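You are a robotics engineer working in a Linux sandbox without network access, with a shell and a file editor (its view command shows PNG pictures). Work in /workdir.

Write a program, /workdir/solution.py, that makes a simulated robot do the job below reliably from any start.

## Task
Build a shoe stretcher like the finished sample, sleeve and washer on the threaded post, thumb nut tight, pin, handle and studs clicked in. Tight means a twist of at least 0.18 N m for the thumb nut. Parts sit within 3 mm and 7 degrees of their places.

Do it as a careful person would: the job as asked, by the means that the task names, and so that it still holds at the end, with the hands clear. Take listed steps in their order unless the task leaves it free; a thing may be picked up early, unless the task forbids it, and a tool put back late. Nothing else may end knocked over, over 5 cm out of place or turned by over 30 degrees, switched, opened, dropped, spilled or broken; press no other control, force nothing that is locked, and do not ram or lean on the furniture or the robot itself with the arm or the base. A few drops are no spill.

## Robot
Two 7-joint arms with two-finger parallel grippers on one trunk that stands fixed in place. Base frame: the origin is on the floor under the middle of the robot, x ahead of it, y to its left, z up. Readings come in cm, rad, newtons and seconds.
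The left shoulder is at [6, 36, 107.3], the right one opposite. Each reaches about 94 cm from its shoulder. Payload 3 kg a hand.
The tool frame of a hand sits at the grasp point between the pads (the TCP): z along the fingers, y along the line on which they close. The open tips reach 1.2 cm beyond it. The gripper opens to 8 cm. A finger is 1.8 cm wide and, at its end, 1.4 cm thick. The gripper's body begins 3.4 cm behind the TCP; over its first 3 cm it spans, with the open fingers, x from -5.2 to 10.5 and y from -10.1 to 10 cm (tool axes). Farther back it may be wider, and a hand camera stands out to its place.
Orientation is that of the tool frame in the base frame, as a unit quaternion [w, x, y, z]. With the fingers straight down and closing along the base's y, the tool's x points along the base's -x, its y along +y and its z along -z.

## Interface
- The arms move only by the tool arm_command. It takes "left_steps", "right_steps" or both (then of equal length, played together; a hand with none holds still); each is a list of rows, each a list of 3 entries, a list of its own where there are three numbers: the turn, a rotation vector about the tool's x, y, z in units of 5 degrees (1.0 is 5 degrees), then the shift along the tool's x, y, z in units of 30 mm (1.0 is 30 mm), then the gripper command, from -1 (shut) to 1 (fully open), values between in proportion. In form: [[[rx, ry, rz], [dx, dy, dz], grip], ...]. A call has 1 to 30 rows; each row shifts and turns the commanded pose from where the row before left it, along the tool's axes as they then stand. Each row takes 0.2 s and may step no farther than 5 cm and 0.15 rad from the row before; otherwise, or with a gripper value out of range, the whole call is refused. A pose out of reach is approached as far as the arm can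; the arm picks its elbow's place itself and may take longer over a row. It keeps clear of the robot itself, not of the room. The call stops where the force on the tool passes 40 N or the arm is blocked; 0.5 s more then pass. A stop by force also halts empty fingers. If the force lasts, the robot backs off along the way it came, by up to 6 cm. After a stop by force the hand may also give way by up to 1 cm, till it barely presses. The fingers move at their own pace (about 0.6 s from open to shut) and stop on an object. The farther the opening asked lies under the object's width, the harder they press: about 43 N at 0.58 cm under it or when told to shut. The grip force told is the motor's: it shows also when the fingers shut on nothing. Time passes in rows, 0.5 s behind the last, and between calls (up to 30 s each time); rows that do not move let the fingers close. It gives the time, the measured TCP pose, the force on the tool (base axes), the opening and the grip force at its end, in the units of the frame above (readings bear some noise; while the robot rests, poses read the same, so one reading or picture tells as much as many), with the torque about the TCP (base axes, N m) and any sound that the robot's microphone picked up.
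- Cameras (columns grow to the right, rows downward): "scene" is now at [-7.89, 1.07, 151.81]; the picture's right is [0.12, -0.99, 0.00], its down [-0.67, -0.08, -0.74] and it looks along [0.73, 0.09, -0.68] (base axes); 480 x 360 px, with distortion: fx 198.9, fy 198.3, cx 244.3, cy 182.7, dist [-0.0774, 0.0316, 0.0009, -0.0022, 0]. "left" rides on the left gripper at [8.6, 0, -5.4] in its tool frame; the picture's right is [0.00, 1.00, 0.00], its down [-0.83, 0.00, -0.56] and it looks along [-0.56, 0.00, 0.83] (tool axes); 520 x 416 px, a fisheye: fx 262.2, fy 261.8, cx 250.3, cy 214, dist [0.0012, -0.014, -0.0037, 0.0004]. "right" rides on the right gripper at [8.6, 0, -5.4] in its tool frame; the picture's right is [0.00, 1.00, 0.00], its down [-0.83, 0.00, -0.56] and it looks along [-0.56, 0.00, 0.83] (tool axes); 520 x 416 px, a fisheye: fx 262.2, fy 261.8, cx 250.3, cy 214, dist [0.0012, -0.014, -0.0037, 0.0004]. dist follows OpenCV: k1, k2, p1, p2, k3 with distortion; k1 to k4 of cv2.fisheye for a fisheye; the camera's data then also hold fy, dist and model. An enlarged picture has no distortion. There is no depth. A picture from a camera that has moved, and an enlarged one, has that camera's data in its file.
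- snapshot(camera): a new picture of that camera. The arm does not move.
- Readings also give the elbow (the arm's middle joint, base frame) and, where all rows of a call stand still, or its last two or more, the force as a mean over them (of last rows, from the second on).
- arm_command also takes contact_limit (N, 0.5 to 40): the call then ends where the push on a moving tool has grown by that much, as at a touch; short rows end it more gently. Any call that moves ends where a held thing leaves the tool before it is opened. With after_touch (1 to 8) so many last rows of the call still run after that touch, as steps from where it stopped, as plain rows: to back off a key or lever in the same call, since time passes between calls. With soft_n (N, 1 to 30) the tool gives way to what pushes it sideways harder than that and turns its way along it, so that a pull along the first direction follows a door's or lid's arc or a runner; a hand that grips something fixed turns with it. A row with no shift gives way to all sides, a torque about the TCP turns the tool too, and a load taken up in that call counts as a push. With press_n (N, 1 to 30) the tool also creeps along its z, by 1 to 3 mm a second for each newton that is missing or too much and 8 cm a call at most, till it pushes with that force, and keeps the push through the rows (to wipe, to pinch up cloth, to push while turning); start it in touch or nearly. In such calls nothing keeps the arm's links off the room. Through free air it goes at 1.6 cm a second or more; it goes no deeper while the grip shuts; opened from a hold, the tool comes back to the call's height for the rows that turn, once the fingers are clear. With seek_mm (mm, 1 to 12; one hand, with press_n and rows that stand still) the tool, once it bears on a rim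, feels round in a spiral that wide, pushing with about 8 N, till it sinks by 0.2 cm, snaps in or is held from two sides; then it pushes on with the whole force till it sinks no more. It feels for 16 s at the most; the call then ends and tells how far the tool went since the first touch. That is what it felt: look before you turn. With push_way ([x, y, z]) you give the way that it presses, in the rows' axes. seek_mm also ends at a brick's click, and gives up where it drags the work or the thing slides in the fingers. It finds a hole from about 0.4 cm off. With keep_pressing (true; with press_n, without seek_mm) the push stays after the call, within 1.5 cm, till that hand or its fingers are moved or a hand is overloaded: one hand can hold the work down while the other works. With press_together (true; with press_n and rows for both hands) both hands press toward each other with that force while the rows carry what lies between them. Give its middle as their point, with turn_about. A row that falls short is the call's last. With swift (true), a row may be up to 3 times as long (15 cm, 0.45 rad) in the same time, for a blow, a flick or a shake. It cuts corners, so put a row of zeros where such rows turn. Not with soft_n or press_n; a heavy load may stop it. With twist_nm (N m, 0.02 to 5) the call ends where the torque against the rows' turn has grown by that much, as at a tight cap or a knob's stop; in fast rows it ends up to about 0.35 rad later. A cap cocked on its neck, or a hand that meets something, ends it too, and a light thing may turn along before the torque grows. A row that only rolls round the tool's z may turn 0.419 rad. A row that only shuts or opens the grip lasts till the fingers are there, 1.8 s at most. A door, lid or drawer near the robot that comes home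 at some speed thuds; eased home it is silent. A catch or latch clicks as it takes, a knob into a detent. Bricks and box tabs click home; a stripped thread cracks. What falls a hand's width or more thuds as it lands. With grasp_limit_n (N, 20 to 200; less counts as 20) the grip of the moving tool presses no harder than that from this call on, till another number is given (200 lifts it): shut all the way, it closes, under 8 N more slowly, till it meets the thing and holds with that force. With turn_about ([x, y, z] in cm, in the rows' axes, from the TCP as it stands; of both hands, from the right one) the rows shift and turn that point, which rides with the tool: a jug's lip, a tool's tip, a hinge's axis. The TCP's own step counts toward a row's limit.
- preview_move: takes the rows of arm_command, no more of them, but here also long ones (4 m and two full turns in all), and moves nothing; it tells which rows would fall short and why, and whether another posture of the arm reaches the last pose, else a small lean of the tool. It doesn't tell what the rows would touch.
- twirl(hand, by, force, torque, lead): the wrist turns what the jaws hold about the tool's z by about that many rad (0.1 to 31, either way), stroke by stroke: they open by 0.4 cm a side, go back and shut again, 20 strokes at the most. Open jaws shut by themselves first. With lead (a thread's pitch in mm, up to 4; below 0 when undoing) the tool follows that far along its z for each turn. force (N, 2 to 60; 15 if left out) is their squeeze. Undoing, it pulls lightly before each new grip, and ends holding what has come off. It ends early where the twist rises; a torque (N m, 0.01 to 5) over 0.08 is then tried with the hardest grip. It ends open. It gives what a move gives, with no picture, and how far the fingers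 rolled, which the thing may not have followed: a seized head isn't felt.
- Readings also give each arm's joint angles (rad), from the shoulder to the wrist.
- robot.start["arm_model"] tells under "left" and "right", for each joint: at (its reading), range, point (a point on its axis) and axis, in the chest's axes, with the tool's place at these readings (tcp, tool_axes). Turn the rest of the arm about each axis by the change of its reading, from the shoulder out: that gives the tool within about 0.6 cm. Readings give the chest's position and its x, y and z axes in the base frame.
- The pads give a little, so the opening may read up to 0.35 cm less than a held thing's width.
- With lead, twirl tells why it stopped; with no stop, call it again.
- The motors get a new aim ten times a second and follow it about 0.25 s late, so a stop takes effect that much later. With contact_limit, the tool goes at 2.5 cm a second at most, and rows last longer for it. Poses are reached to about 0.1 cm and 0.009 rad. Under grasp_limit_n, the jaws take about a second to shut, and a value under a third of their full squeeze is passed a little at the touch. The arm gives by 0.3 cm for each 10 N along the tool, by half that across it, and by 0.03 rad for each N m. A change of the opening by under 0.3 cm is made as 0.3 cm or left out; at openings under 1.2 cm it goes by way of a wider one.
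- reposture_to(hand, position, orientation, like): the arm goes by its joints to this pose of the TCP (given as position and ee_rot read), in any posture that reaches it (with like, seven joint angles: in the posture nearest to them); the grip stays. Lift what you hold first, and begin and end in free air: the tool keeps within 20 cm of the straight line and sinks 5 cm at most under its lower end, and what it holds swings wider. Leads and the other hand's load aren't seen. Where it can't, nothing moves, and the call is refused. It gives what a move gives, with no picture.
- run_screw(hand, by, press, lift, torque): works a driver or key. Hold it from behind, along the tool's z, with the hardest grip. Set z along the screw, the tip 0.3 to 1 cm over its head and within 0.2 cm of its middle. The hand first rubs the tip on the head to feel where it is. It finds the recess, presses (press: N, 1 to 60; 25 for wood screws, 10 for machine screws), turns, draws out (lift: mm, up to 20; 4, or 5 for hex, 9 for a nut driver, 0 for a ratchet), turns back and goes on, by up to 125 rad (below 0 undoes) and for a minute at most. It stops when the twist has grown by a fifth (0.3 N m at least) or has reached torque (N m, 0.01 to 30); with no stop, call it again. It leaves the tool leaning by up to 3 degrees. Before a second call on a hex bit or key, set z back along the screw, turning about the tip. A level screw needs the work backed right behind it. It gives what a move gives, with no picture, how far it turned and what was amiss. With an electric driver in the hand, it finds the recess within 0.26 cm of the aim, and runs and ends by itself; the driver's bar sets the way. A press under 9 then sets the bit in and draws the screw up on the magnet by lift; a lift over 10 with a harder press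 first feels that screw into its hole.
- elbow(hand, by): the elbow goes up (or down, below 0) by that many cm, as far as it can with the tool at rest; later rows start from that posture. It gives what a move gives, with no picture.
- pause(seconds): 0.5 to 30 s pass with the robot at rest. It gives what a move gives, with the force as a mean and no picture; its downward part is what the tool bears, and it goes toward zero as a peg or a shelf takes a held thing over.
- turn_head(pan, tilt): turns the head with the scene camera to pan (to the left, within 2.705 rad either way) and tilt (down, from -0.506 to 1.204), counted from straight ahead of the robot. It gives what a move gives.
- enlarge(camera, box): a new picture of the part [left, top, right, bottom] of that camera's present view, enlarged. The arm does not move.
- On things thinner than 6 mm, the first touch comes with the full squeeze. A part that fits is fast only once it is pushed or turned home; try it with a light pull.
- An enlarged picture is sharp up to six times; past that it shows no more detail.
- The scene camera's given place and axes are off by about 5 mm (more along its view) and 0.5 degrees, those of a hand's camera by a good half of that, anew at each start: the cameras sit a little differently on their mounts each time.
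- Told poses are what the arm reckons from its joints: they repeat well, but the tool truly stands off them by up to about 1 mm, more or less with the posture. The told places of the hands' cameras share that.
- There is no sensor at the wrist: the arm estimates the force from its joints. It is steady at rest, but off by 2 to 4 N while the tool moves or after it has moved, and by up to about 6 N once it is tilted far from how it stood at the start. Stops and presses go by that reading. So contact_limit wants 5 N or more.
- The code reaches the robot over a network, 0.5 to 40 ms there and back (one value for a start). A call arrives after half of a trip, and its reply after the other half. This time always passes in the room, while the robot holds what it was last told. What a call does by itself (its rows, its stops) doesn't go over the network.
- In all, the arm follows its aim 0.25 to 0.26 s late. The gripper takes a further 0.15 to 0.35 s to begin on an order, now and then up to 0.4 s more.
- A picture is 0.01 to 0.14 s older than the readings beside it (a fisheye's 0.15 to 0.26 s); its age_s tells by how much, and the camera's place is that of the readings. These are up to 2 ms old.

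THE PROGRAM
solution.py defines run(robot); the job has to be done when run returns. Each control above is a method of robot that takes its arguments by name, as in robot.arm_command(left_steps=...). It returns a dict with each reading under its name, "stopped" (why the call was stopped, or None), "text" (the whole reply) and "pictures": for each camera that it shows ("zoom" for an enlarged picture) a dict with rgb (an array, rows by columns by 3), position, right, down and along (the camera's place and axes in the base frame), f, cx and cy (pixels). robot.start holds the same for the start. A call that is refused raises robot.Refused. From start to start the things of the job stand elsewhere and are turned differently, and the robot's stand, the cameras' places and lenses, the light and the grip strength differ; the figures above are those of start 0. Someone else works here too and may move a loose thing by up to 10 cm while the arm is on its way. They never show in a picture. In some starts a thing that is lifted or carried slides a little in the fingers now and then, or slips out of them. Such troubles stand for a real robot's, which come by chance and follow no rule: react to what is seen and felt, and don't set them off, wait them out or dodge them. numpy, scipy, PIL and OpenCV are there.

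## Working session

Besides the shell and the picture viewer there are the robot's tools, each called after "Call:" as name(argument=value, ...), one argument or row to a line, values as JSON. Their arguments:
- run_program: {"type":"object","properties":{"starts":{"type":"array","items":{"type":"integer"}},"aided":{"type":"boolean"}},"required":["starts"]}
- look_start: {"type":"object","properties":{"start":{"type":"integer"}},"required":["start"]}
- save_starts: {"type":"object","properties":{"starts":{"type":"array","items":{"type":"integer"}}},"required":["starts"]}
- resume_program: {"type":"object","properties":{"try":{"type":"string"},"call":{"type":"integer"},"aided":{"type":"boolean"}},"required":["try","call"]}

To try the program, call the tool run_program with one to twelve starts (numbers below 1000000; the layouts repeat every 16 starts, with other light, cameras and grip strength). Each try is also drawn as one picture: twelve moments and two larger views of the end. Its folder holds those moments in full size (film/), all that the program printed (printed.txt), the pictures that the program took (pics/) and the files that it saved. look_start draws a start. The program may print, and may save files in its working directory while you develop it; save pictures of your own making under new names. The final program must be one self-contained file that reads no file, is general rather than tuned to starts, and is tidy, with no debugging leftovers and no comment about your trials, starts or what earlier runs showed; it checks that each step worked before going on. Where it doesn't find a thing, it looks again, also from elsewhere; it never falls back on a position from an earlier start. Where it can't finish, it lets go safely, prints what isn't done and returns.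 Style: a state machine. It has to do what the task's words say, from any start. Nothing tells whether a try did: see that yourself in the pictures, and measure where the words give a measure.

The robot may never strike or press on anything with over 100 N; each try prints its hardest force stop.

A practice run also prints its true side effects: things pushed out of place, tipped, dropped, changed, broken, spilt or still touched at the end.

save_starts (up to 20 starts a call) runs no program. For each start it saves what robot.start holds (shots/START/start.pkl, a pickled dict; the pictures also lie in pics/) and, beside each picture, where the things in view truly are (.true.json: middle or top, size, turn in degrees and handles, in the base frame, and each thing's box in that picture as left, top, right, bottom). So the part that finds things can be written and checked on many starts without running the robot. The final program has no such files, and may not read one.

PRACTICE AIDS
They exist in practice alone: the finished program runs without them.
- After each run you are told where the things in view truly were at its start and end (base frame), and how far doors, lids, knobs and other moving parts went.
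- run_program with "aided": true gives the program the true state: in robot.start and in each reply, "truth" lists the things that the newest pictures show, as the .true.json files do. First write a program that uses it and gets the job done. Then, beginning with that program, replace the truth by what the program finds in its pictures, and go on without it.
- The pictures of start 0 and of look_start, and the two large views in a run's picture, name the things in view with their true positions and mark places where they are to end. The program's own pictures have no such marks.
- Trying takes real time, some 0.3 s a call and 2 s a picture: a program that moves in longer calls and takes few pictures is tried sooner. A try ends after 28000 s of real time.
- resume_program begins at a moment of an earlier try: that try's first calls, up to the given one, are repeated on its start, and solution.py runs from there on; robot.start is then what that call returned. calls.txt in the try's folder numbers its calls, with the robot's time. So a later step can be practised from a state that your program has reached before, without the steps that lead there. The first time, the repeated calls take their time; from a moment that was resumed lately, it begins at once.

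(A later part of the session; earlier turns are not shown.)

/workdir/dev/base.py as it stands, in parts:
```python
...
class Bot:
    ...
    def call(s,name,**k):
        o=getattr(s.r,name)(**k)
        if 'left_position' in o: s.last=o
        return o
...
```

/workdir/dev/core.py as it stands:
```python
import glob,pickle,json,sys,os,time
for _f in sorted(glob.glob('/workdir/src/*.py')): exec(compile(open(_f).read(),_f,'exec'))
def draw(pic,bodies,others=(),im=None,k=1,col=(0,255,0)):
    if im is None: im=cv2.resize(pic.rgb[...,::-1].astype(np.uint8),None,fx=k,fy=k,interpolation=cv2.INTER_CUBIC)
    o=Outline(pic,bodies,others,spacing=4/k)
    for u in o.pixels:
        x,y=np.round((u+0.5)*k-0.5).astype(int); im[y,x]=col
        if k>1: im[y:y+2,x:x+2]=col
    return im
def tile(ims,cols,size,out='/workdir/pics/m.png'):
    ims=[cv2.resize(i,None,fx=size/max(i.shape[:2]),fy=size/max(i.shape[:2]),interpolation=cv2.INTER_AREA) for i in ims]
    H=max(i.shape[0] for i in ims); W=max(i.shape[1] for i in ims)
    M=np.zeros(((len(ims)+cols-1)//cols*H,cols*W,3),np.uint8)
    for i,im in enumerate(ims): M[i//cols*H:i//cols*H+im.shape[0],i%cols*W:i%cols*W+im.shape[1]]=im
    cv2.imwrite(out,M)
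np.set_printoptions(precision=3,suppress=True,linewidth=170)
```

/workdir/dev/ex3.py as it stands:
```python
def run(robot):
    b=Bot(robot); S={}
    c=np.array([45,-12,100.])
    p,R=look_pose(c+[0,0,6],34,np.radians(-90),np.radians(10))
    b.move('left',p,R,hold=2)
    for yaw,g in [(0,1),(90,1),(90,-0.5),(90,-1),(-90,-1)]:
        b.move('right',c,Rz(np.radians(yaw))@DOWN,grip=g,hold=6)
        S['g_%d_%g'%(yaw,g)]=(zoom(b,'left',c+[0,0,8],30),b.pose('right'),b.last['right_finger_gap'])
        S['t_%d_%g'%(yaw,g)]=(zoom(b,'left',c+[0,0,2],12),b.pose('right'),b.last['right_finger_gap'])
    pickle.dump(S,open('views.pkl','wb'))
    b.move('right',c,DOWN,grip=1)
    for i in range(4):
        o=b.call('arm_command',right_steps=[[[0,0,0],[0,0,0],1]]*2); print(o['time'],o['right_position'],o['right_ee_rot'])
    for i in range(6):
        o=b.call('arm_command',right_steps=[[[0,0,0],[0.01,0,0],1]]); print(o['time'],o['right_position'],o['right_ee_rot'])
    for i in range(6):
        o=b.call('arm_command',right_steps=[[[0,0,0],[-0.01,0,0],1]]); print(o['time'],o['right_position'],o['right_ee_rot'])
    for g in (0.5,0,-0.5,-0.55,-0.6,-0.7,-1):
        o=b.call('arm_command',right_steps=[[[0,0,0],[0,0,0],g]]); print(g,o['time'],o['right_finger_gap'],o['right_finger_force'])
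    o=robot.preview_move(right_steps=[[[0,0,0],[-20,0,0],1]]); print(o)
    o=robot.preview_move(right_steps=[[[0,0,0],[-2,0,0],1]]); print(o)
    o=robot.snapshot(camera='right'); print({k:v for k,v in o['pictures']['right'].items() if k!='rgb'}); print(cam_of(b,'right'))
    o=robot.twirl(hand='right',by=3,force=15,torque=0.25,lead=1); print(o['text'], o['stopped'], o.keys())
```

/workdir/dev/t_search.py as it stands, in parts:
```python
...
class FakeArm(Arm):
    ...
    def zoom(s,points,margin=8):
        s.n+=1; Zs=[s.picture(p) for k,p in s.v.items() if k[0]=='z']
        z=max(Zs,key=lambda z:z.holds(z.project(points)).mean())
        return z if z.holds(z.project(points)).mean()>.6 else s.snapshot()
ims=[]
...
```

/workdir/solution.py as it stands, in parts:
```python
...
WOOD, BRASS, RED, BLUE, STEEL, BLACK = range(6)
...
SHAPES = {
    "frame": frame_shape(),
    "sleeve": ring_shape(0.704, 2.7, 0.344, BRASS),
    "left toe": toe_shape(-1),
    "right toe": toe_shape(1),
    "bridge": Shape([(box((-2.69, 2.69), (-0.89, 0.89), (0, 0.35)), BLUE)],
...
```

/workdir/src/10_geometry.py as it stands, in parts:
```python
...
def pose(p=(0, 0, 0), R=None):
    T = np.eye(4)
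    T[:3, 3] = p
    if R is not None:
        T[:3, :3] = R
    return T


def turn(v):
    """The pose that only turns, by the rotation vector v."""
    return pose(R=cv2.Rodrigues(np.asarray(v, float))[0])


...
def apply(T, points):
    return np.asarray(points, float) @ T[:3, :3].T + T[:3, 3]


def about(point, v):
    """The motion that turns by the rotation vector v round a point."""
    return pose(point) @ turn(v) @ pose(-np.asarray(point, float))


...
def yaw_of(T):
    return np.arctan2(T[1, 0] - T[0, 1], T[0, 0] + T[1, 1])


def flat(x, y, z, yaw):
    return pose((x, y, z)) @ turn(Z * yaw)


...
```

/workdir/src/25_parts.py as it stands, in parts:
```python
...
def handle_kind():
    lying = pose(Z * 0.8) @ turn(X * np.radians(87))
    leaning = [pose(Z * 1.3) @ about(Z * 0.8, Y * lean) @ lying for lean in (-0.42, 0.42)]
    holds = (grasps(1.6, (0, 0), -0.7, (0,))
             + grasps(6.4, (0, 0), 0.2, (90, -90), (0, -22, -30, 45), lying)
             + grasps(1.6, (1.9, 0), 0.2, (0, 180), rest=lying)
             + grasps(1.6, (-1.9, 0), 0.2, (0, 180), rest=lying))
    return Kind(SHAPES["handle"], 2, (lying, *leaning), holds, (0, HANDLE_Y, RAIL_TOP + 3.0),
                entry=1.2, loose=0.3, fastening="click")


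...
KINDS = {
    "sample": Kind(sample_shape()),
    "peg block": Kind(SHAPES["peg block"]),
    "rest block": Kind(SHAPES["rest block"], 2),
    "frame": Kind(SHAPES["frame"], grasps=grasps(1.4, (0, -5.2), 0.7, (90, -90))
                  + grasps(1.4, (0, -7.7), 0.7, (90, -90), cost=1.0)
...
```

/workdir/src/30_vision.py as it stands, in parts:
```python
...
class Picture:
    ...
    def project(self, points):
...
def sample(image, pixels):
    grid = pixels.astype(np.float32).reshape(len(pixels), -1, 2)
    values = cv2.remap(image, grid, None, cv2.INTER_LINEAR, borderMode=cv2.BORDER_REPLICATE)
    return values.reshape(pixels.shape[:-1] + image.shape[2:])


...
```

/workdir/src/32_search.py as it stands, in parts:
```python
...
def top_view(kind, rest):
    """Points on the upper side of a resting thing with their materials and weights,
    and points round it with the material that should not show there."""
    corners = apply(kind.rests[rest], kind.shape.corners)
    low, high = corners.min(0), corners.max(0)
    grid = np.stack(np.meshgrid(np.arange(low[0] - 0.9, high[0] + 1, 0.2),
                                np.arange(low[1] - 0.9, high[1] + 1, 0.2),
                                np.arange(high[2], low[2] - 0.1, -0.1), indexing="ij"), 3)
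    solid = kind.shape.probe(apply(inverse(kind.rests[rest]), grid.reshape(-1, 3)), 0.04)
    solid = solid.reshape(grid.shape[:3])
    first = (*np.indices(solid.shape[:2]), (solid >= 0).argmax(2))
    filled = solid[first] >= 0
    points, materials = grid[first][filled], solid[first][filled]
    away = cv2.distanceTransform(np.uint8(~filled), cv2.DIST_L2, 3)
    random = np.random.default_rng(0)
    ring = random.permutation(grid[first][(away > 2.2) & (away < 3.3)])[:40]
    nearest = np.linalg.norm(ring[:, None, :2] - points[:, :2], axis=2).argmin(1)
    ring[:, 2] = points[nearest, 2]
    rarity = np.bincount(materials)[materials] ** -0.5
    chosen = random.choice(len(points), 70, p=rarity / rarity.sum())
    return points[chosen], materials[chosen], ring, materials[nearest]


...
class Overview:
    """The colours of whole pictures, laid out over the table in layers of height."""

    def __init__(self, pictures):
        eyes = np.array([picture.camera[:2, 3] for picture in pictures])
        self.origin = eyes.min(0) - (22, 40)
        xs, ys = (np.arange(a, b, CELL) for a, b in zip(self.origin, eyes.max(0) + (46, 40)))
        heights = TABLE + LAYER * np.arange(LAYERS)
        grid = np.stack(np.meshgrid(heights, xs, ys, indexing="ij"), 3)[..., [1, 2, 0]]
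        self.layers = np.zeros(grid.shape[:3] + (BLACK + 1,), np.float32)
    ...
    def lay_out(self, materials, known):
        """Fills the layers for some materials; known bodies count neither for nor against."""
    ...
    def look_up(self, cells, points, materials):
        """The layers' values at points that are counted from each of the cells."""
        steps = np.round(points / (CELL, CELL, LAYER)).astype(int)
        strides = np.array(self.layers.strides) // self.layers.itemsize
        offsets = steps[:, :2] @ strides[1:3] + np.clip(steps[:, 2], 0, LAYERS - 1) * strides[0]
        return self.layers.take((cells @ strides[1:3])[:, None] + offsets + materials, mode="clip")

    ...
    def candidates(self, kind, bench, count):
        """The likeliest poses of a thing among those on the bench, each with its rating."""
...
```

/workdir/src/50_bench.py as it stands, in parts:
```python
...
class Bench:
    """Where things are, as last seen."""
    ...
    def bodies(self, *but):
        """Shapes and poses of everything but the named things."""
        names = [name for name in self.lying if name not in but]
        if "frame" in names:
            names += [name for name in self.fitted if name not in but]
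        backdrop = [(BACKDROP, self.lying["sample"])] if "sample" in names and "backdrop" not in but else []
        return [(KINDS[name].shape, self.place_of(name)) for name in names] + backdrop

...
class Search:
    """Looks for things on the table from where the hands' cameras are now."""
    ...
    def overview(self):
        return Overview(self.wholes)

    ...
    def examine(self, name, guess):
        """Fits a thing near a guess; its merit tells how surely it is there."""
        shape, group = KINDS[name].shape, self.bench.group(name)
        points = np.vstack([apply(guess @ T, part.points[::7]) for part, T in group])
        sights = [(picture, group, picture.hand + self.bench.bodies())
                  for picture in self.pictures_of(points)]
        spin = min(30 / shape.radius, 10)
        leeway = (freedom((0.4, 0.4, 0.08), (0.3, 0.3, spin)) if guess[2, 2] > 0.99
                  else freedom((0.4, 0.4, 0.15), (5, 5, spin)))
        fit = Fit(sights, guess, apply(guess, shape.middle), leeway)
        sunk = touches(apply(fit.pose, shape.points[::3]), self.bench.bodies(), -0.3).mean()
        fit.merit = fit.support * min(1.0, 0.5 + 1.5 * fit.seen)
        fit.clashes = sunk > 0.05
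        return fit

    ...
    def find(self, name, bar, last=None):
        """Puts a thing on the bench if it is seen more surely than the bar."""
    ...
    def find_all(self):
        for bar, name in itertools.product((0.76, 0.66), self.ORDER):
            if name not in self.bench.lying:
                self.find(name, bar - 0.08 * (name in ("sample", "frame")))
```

```bash
cd /workdir && tail -20 /tmp/s.txt
```

```text
  File "/workdir/src/50_bench.py", line 126, in find_all
    self.find(name, bar - 0.08 * (name in ("sample", "frame")))
    ~~~~~~~~~^^^^^^^^^^^^^^^^^^^^^^^^^^^^^^^^^^^^^^^^^^^^^^^^^^
  File "/workdir/src/50_bench.py", line 110, in find
    for rating, guess in self.guesses(name, last):
                         ~~~~~~~~~~~~^^^^^^^^^^^^
  File "/workdir/src/50_bench.py", line 105, in guesses
    yield from self.overview.candidates(KINDS[name], self.bench, 8)
               ^^^^^^^^^^^^^
    val = self.func(instance)
  File "/workdir/src/50_bench.py", line 59, in overview
    return Overview(self.wholes)
  File "/workdir/src/32_search.py", line 78, in __init__
    weight *= sample(paint(lens, picture, picture.hand, 0), pixels) * picture.holds(pixels, 0)
              ~~~~~~^^^^^^^^^^^^^^^^^^^^^^^^^^^^^^^^^^^^^^^^^^^^^^^
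  File "/workdir/src/30_vision.py", line 62, in sample
    values = cv2.remap(image, grid, None, cv2.INTER_LINEAR, borderMode=cv2.BORDER_REPLICATE)
cv2.error: OpenCV(4.12.0) /io/opencv/modules/imgproc/src/imgwarp.cpp:1713: error: (-215:Assertion failed) dst.cols < SHRT_MAX && dst.rows < SHRT_MAX && src.cols < SHRT_MAX && src.rows < SHRT_MAX in function 'remap'
```

```bash
cd /workdir && sed -i 's/grid = pixels.astype(np.float32).reshape(len(pixels), -1, 2)/grid = np.asarray(pixels, np.float32).reshape(-1, *pixels.shape[-2:])/' src/30_vision.py
cat > dev/ts.sh <<'E'
(timeout 550 python3 dev/t_search.py 2 4 6 -v > /tmp/s1.txt 2>&1 &  sleep 20; timeout 550 python3 dev/t_search.py 0 3 9 -v > /tmp/s.txt 2>&1; wait); cat /tmp/s1.txt /tmp/s.txt | grep -E "^found|missing|rror" | sed 's/found //; s/\[[0-9 .-]*\].*//' | tr '\n' ';' | sed 's/s;/s\n/g'
E
sh dev/ts.sh
```

```text
sample 0.80 ;peg block 0.86 ;frame 0.91 ;right toe 0.97 ;left toe 0.98 ;heel 0.98 ;bridge 0.94 ;rest block 0.88 ;nut 0.97 ;sleeve 1.00 ;washer 0.92 ;2 missing ['right stud', 'left stud', 'handle', 'pin'] 20s
sample 0.77 ;peg block 0.86 ;frame 0.81 ;right toe 0.96 ;left toe 0.94 ;heel 0.94 ;bridge 0.96 ;rest block 1.00 ;handle 0.84 ;nut 0.97 ;sleeve 0.99 ;washer 1.00 ;4 missing ['right stud', 'left stud', 'pin'] 29s
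sample 0.77 ;peg block 0.91 ;frame 0.84 ;right toe 0.96 ;left toe 0.87 ;heel 0.86 ;bridge 0.98 ;rest block 0.91 ;handle 0.85 ;nut 0.98 ;sleeve 0.99 ;washer 0.96 ;6 missing ['right stud', 'left stud', 'pin'] 33s
sample 0.76 ;peg block 0.85 ;frame 0.82 ;left toe 0.97 ;heel 0.88 ;bridge 0.95 ;rest block 1.00 ;handle 0.85 ;nut 0.90 ;sleeve 0.95 ;washer 0.92 ;right toe 0.91 ;0 missing ['right stud', 'left stud', 'pin'] 36s
sample 0.78 ;peg block 0.83 ;frame 0.82 ;right toe 0.95 ;left toe 0.93 ;heel 0.95 ;bridge 0.97 ;rest block 1.00 ;handle 0.82 ;nut 0.95 ;sleeve 0.99 ;washer 0.98 ;3 missing ['right stud', 'left stud', 'pin'] 28s
sample 0.75 ;peg block 0.83 ;frame 0.82 ;right toe 0.94 ;left toe 0.85 ;heel 0.94 ;bridge 0.97 ;rest block 1.00 ;nut 0.95 ;sleeve 0.98 ;washer 0.94 ;9 missing ['right stud', 'left stud', 'handle', 'pin'] 23s
```

```bash
cd /workdir && grep -E "stud|pin" /tmp/s.txt | head -8; grep -E "handle" /tmp/s.txt | tail -8;  grep -E "toe" /tmp/s.txt | head -14; grep handle /tmp/s1.txt | head -3
```

```text
  try right stud 1.00 1.00 True [61.5 14.9 78.2] -88
  try right stud 1.00 0.96 True [61.3 19.6 78.2] -89
  try left stud 1.00 1.00 True [61.5 14.9 78.2] -88
  try left stud 1.00 0.96 True [61.3 19.6 78.2] -89
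  try pin 1.00 0.87 True [61.7 10.  78.7] -83
  try pin 0.63 0.39 True [82.8 27.9 77. ] -43
  try pin 0.57 0.44 False [85.1  7.7 76.8] 79
  try pin 0.56 0.47 False [81.1 27.  76.9] -10
  try handle 0.55 0.62 False [ 68.3 -10.9  78.1] -118
  try handle 0.54 0.57 True [ 68.2 -11.2  78. ] -73
  try handle 0.54 0.47 True [ 68.2 -11.3  78.2] 66
  try handle 0.51 0.64 False [ 68.3 -11.   78.1] -115
  try handle 0.49 0.34 False [ 68.3 -13.3  76.9] 94
  try handle 0.48 0.41 True [ 67.7 -11.3  77.9] -55
  try handle 0.47 0.34 True [ 67.5 -10.7  76.8] -72
9 missing ['right stud', 'left stud', 'handle', 'pin'] 23s
  try right toe 0.90 0.61 False [64.7 36.6 76. ] 160
  try right toe 0.84 0.42 False [80.5 32.9 76. ] 175
  try right toe 0.81 0.53 False [66.  37.8 76. ] 145
  try right toe 0.80 0.59 False [64.7 36.5 76. ] 160
  try right toe 0.77 0.41 False [79.8 35.1 76. ] -177
  try right toe 0.75 0.38 False [80.4 33.1 76. ] 175
  try right toe 0.73 0.37 False [82.4 -8.1 76. ] 115
  try right toe 0.73 0.42 False [59.5 32.  76. ] -19
  try left toe 0.96 0.97 False [63.1 31.  76. ] -12
found left toe 0.97 [63.1 31.  76. ] -12
  try right toe 0.84 0.42 False [80.5 32.9 76. ] 175
  try right toe 0.77 0.41 False [79.8 35.1 76. ] -177
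  try right toe 0.75 0.38 False [80.4 33.1 76. ] 175
  try right toe 0.72 0.43 False [79.3 35.8 76. ] -173
  try handle 1.00 0.73 True [59.2 -5.6 81.2] -87
  try handle 0.54 0.32 False [ 75.  -19.9  78.1] -4
  try handle 0.54 0.44 False [ 75.9 -20.3  78.2] -28
```

```bash
cd /workdir && sed -i 's/sunk = touches(apply(fit.pose, shape.points\[::3\]), self.bench.bodies(), -0.3).mean()/upper = apply(fit.pose, shape.points[shape.points[:, 2] >= 0])/; s/fit.clashes = sunk > 0.05/fit.clashes = touches(upper, self.bench.bodies(), -0.3).mean() > 0.05/' src/50_bench.py
python3 - <<'E'
import sys; sys.argv=['x']
src=open('/workdir/dev/t_search.py').read().split('ims=[]')[0]; exec(src)
v=pickle.load(open('/workdir/runs/008_start0/views.pkl','rb')); arms=[FakeArm(k,v) for k in('left','right')]
B=Bench(); S=Search(B,arms); S.find('sample',.6); O=S.overview; O.lay_out({WOOD},B.bodies('backdrop'))
p,m,r,rm=top_view(KINDS['right toe'],0); T=flat(77.0,27.2,0,np.radians(-1)); c=np.round((T[:2,3]-O.origin)/CELL).astype(int)[None]
print(O.look_up(c,p,m)); print(O.look_up(c,r,rm)); print(O.look_up(c,r*(1,1,0),rm)); print(r[:,2])
print([(round(float(a),2),T[:2,3],round(np.degrees(yaw_of(T)))) for a,T in O.candidates(KINDS['right toe'],B,12)])
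E
grep -A12 "found left toe" /tmp/s.txt | head -0; grep "right toe" /tmp/s.txt | sed -n 12,18p
```

```text
[[0.  1.  0.5 1.  1.  1.  0.7 1.  1.  0.9 1.  1.  1.  1.  1.  0.9 1.  0.9 0.8 0.9 1.  1.  0.9 1.  0.7 0.8 1.  0.9 0.9 0.9 0.1 0.9 1.  0.8 1.  0.8 1.  0.7 1.  1.  1.
  0.6 0.9 1.  0.6 1.  0.9 1.  0.9 0.9 1.  0.8 0.6 0.9 1.  0.9 1.  0.9 1.  1.  1.  0.8 1.  1.  0.9 1.  1.  1.  0.9 1. ]]
[[1.  0.  0.1 0.  0.  0.1 0.  1.  1.  0.  0.  0.  1.  0.7 1.  0.3 0.  0.7 1.  0.4 0.  0.9 0.  0.8 0.  0.1 0.  0.  0.2 0.6 0.  0.7 0.  1.  0.  0.9 1.  1.  0.  0.1]]
[[0.9 1.  0.  0.  0.9 0.4 0.9 0.6 0.  0.9 1.  1.  0.  0.9 0.  0.  0.  0.9 0.  0.9 1.  0.9 1.  0.9 0.7 0.  0.  0.9 1.  1.  1.  0.9 1.  0.  0.1 0.9 1.  0.  0.4 0.4]]
[1.2 0.9 2.8 2.8 1.9 1.2 1.6 2.8 1.4 1.8 1.3 1.3 2.8 1.2 2.8 2.8 0.9 1.1 2.8 1.1 1.1 0.7 1.2 0.7 0.8 2.8 2.8 1.3 1.2 1.2 0.9 1.2 1.1 2.8 0.4 1.2 0.4 2.8 1.2 1.2]
[(0.9, array([65.2, 36.8]), 153), (0.84, array([79.9, 33.3]), -180), (0.81, array([65.9, 37.9]), 148), (0.8, array([64.5, 35.6]), 158), (0.77, array([79.7, 34. ]), 175), (0.75, array([80.2, 31.5]), 175), (0.73, array([82.5, -8.4]), 115), (0.73, array([59.1, 31.8]), -21), (0.72, array([77. , -8.6]), -60), (0.72, array([78.9, 35.3]), -180), (0.72, array([75.7, -8. ]), -76), (0.71, array([74.9, -8.1]), -81)]
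  try right toe 0.72 0.43 False [79.3 35.8 76. ] -173
  try right toe 0.72 0.38 False [80.4 33.1 76. ] 175
  try right toe 0.70 0.39 False [79.3 35.2 76. ] -173
  try right toe 0.67 0.33 False [80.4 31.4 76. ] 179
  try right toe 0.67 0.99 False [76.8 27.2 76. ] -1
found right toe 0.91 [76.8 27.2 76. ] -1
  try right toe 0.88 0.57 False [63.7 18.7 76. ] 170
```

```bash
cd /workdir && python3 - <<'E'
f='src/32_search.py'; s=open(f).read()
s=s.replace("""    nearest = np.linalg.norm(ring[:, None, :2] - points[:, :2], axis=2).argmin(1)
    ring[:, 2] = points[nearest, 2]
""","""    distances = np.linalg.norm(ring[:, None, :2] - points[:, :2], axis=2)
    ring[:, 2] = (points[:, 2] * (distances < 2)).max(1)
""").replace("materials[nearest]","materials[distances.argmin(1)]")
open(f,'w').write(s)
E
sh dev/ts.sh; grep -E "handle" /tmp/s.txt | tail -12
```

```text
sample 0.86 ;peg block 0.86 ;frame 0.91 ;right toe 1.00 ;left toe 0.97 ;heel 1.00 ;bridge 0.94 ;rest block 0.88 ;right stud 1.00 ;left stud 1.00 ;handle 0.81 ;nut 0.97 ;sleeve 1.00 ;pin 0.98 ;washer 0.90 ;2 missing ;sample 0.81 ;peg block 0.85 ;frame 0.84 ;right toe 0.99 ;left toe 0.92 ;heel 0.96 ;bridge 0.96 ;rest block 1.00 ;right stud 1.00 ;left stud 1.00 ;handle 0.85 ;nut 0.97 ;sleeve 0.99 ;pin 0.85 ;washer 1.00 ;4 missing ;sample 0.83 ;peg block 0.91 ;frame 0.85 ;right toe 1.00 ;left toe 0.87 ;heel 0.86 ;bridge 0.98 ;rest block 0.91 ;right stud 1.00 ;left stud 1.00 ;handle 0.84 ;nut 0.98 ;sleeve 0.99 ;pin 0.92 ;washer 0.96 ;6 missing ;sample 0.82 ;peg block 0.85 ;frame 0.83 ;right toe 0.98 ;left toe 0.97 ;heel 0.89 ;bridge 0.95 ;rest block 1.00 ;right stud 1.00 ;left stud 0.97 ;handle 0.85 ;nut 0.90 ;sleeve 0.95 ;pin 0.90 ;washer 0.92 ;0 missing ;sample 0.82 ;peg block 0.89 ;frame 0.83 ;right toe 0.98 ;left toe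 0.84 ;heel 0.97 ;bridge 0.97 ;rest block 1.00 ;right stud 1.00 ;left stud 1.00 ;handle 0.81 ;nut 0.95 ;sleeve 0.99 ;pin 0.90 ;washer 0.96 ;3 missing ;sample 0.80 ;peg block 0.83 ;frame 0.82 ;right toe 0.99 ;left toe 0.85 ;heel 0.95 ;bridge 0.97 ;rest block 1.00 ;right stud 1.00 ;left stud 1.00 ;nut 0.95 ;sleeve 0.98 ;pin 0.94 ;washer 0.94 ;9 missing ['handle'] 17s
  try handle 0.56 0.49 False [87.7 -7.8 78.3] -171
  try handle 0.56 0.36 False [ 81.1 -34.5  78. ] -91
  try handle 1.00 0.34 False [67.7 -0.8 81.4] -85
  try handle 0.56 0.56 True [ 68.3 -10.9  76.8] -93
  try handle 0.55 0.47 True [ 68.2 -11.3  78.2] 66
  try handle 0.55 0.62 False [ 68.3 -10.9  78.1] -118
  try handle 0.54 0.57 True [ 68.2 -11.2  78. ] -73
  try handle 0.51 0.64 False [ 68.3 -11.   78.1] -115
  try handle 0.49 0.34 True [ 68.3 -13.3  76.9] 94
  try handle 0.49 0.34 True [ 67.5 -10.7  76.8] -72
  try handle 0.48 0.41 True [ 67.7 -11.3  77.9] -55
9 missing ['handle'] 17s
```

```bash
cd /workdir && python3 - <<'E'
import sys; sys.argv=['x']
src=open('/workdir/dev/t_search.py').read().split('ims=[]')[0]; exec(src)
for s in range(16):
  for f in glob.glob('shots/%d/pics/*.true.json'%s):
    t=[t for t in json.load(open(f))['things'] if 'handle' in t['name']]
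    if t: print(s,{k:t[0][k] for k in('centre','yaw','tilt','foot_top_z')}); break
v=pickle.load(open('/workdir/runs/008_start9/views.pkl','rb')); arms=[FakeArm(k,v) for k in('left','right')]
B=Bench(); S=Search(B,arms); S.find_all(); ims=[]
for r,g in S.overview.candidates(KINDS['handle'],B,3):
    F=S.examine('handle',g); z=arms[1].zoom(apply(g,SHAPES['handle'].points)); c=z.project(g[:3,3]).astype(int)
    im=draw(z,[(SHAPES['handle'],g)],col=(0,0,255),k=2); im=draw(z,[(SHAPES['handle'],F.pose)],im=im,k=2); c=c*2; ims.append(im[max(0,c[1]-200):c[1]+200,max(0,c[0]-250):c[0]+250]); print(F.pose)
tile(ims,3,500)
E
```

```text
0 {'centre': [74.0, -21.3, 76.7], 'yaw': -170.0, 'tilt': 87, 'foot_top_z': [75.8, 77.6]}
1 {'centre': [78.6, -21.5, 76.7], 'yaw': 5.0, 'tilt': 87, 'foot_top_z': [75.8, 77.6]}
2 {'centre': [59.2, -5.6, 79.5], 'yaw': -87.0, 'tilt': 0, 'foot_top_z': [77.0, 82.0]}
3 {'centre': [66.1, -12.4, 76.7], 'yaw': 138.0, 'tilt': 87, 'foot_top_z': [75.8, 77.6]}
4 {'centre': [74.0, -15.6, 76.7], 'yaw': 85.0, 'tilt': 87, 'foot_top_z': [75.8, 77.6]}
5 {'centre': [50.6, -11.5, 76.7], 'yaw': 1.0, 'tilt': 87, 'foot_top_z': [75.8, 77.6]}
6 {'centre': [78.8, -4.7, 76.7], 'yaw': -90.0, 'tilt': 87, 'foot_top_z': [75.8, 77.6]}
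7 {'centre': [68.7, -8.0, 76.7], 'yaw': 92.0, 'tilt': 87, 'foot_top_z': [75.8, 77.6]}
8 {'centre': [79.2, -29.2, 76.7], 'yaw': 178.0, 'tilt': 87, 'foot_top_z': [75.8, 77.6]}
9 {'centre': [69.6, -10.6, 77.4], 'yaw': -93.0, 'tilt': 61, 'foot_top_z': [74.0, 80.8]}
10 {'centre': [47.1, -16.0, 79.5], 'yaw': -89.0, 'tilt': 0, 'foot_top_z': [77.0, 82.0]}
11 {'centre': [56.9, -13.6, 76.7], 'yaw': -24.0, 'tilt': 87, 'foot_top_z': [75.8, 77.6]}
12 {'centre': [67.0, -23.3, 76.7], 'yaw': 34.0, 'tilt': 87, 'foot_top_z': [75.8, 77.6]}
13 {'centre': [68.9, -7.3, 76.7], 'yaw': -113.0, 'tilt': 87, 'foot_top_z': [75.8, 77.6]}
14 {'centre': [59.8, -13.3, 76.7], 'yaw': -10.0, 'tilt': 87, 'foot_top_z': [75.8, 77.6]}
15 {'centre': [60.9, -27.5, 76.7], 'yaw': -122.0, 'tilt': 87, 'foot_top_z': [75.8, 77.6]}
[[ -0.1  -0.   -1.   68.3]
 [ -1.    0.    0.1 -10.9]
 [  0.    1.   -0.   76.8]
 [  0.    0.    0.    1. ]]
[[  0.1  -0.1   1.   68.2]
 [  0.9   0.4  -0.  -11.3]
 [ -0.4   0.9   0.1  78.2]
 [  0.    0.    0.    1. ]]
[[ -0.    0.   -1.   68.3]
 [ -0.9  -0.4   0.  -10.9]
 [ -0.4   0.9   0.   78.1]
 [  0.    0.    0.    1. ]]
```

View /workdir/pics/m.png

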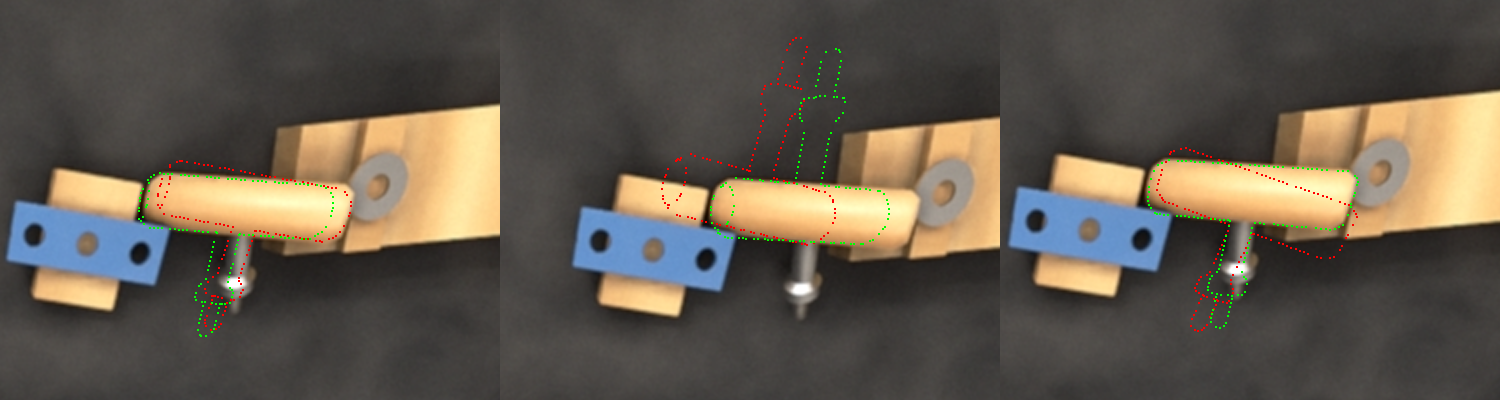

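```bash
cd /workdir && python3 - <<'E'
f='src/25_parts.py'; s=open(f).read()
s=s.replace("[pose(Z * 1.3) @ about(Z * 0.8, Y * lean) @ lying for lean in (-0.42, 0.42)]","[pose(Z * 2.3) @ turn(Y * lean) @ turn(X * 1.0) for lean in (-0.45, 0.45)]")
open(f,'w').write(s)
import sys; sys.argv=['x']
src=open('/workdir/dev/t_search.py').read().split('ims=[]')[0]; exec(src)
np.set_printoptions(precision=2)
v=pickle.load(open('/workdir/runs/008_start9/views.pkl','rb')); arms=[FakeArm(k,v) for k in('left','right')]
B=Bench(); S=Search(B,arms); S.find_all(); print(B.lying.pop('handle',None)); ims=[]
for r,g in S.overview.candidates(KINDS['handle'],B,3):
    F=S.examine('handle',g); z=arms[1].zoom(apply(g,SHAPES['handle'].points)); c=z.project(g[:3,3]).astype(int)
    im=draw(z,[(SHAPES['handle'],g)],col=(0,0,255),k=2); im=draw(z,[(SHAPES['handle'],F.pose)],im=im,k=2); c=c*2; ims.append(im[max(0,c[1]-200):c[1]+200,max(0,c[0]-250):c[0]+250]); print(r,F.merit)
tile(ims,3,400)
E
```

```text
[[ -0.04   0.56  -0.83  68.24]
 [ -0.87  -0.43  -0.24 -11.05]
 [ -0.49   0.71   0.5   78.24]
 [  0.     0.     0.     1.  ]]
0.6119206 0.8604651162790697
0.5643229 0.5555555555555556
0.504094 0.44047619047619047
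```

View /workdir/pics/m.png

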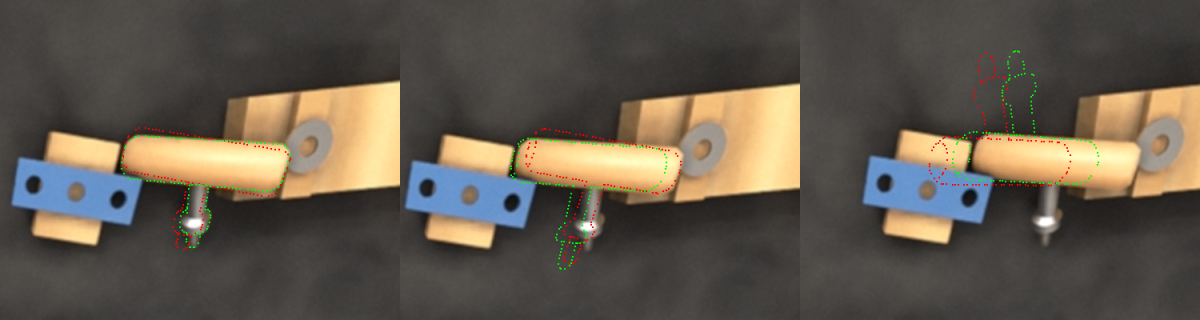

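```bash
cd /workdir
python3 - <<'E'
import pickle,re,collections
seen=collections.OrderedDict()
for r in ('009','010','013','015','018'):
    for n,k,o in pickle.load(open('runs/%s_start5/log.pkl'%r,'rb')):
        if isinstance(o,dict):
            if o.get('stopped'): seen.setdefault('S:'+re.sub(r'[-0-9.]+','#',o['stopped']),o['stopped'])
            for l in o['text'].split('\n'):
                if not l.startswith(('time','left_','right_','chest','head')): seen.setdefault(re.sub(r'[-0-9.]+','#',l)[:50],l)
            if 'zoom' in o['pictures']: z=o['pictures']['zoom']
for k,v in seen.items(): print(k[:2]=='S:',v[:200])
import cv2; print(cv2.imdecode(z['rgb'],1).shape, [k for k in o])
import numpy as np
for s in range(16):
    d=pickle.load(open('shots/%d/start.pkl'%s,'rb')); print(d['left_position'],d['right_position'],end='; ')
E
```

```text
False left joints allow a turn about the tool's z of: [4.014, -1.92]
False taken
False 2.23 times; it has an f, cx and cy of its own
False right joints allow a turn about the tool's z of: [2.443, -4.712]
True stopped in row 3 (left hand): the held thing left the tool; the commanded pose is now the measured one
False stopped in row 3 (left hand): the held thing left the tool; the commanded pose is now the measured one
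True stopped in row 1 (right hand): the force on the tool changed by as much as was asked; the commanded pose now lies on the row's line, as far along as the tool got
False stopped in row 1 (right hand): the force on the tool changed by as much as was asked; the commanded pose now lies on the row's line, as far along as the tool got
False fingers rolled: 3.142
False strokes: 3
False heard: thud, thud, thud
True stopped in row 10 (right hand): the torque grew by the amount asked; the commanded pose is now the measured one
False stopped in row 10 (right hand): the torque grew by the amount asked; the commanded pose is now the measured one
False heard: snap
True stopped in row 7 (left hand): the force on the tool passed its limit at 40 N (the readings are from after the stop); the commanded pose is now the measured one
False stops so far: 1, the hardest at 40 N
False stopped in row 7 (left hand): the force on the tool passed its limit at 40 N (the readings are from after the stop); the commanded pose is now the measured one
(520, 520, 3) ['stopped', 'text', '1.95 times; it has an f, cx and cy of its own', 'truth', 'pictures']
[53.54, 24.41, 102.42] [50.59, -15.03, 105.18]; [60.69, 17.15, 107.93] [45.52, -26.87, 111.23]; [60.75, 26.98, 103.4] [59.16, -26.41, 105.3]; [54.28, 11.13, 106.52] [56.01, -38.82, 105.2]; [54.77, 17.7, 108.13] [41.51, -31.18, 105.78]; [49.35, 26.35, 108.13] [43.85, -20.88, 101.55]; [55.82, 21.34, 103.12] [48.84, -16.38, 108.34]; [61.62, 24.16, 105.52] [59.33, -27.09, 104.8]; [56.13, 18.84, 107.95] [48.14, -25.78, 109.38]; [58.71, 20.34, 105.74] [51.69, -29.91, 108.47]; [40.66, 5.68, 107.61] [53.43, -37.61, 104.7]; [49.7, 23.32, 102.47] [57.68, -26.07, 100.26]; [59.55, 17.88, 106.08] [55.12, -38.71, 105.06]; [64.73, 24.29, 103.35] [64.6, -21.83, 104.98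]; [48.47, 18.53, 101.54] [53.74, -20.72, 104.62]; [54.08, 18.17, 100.32] [53.61, -27.11, 103.11]; 
```

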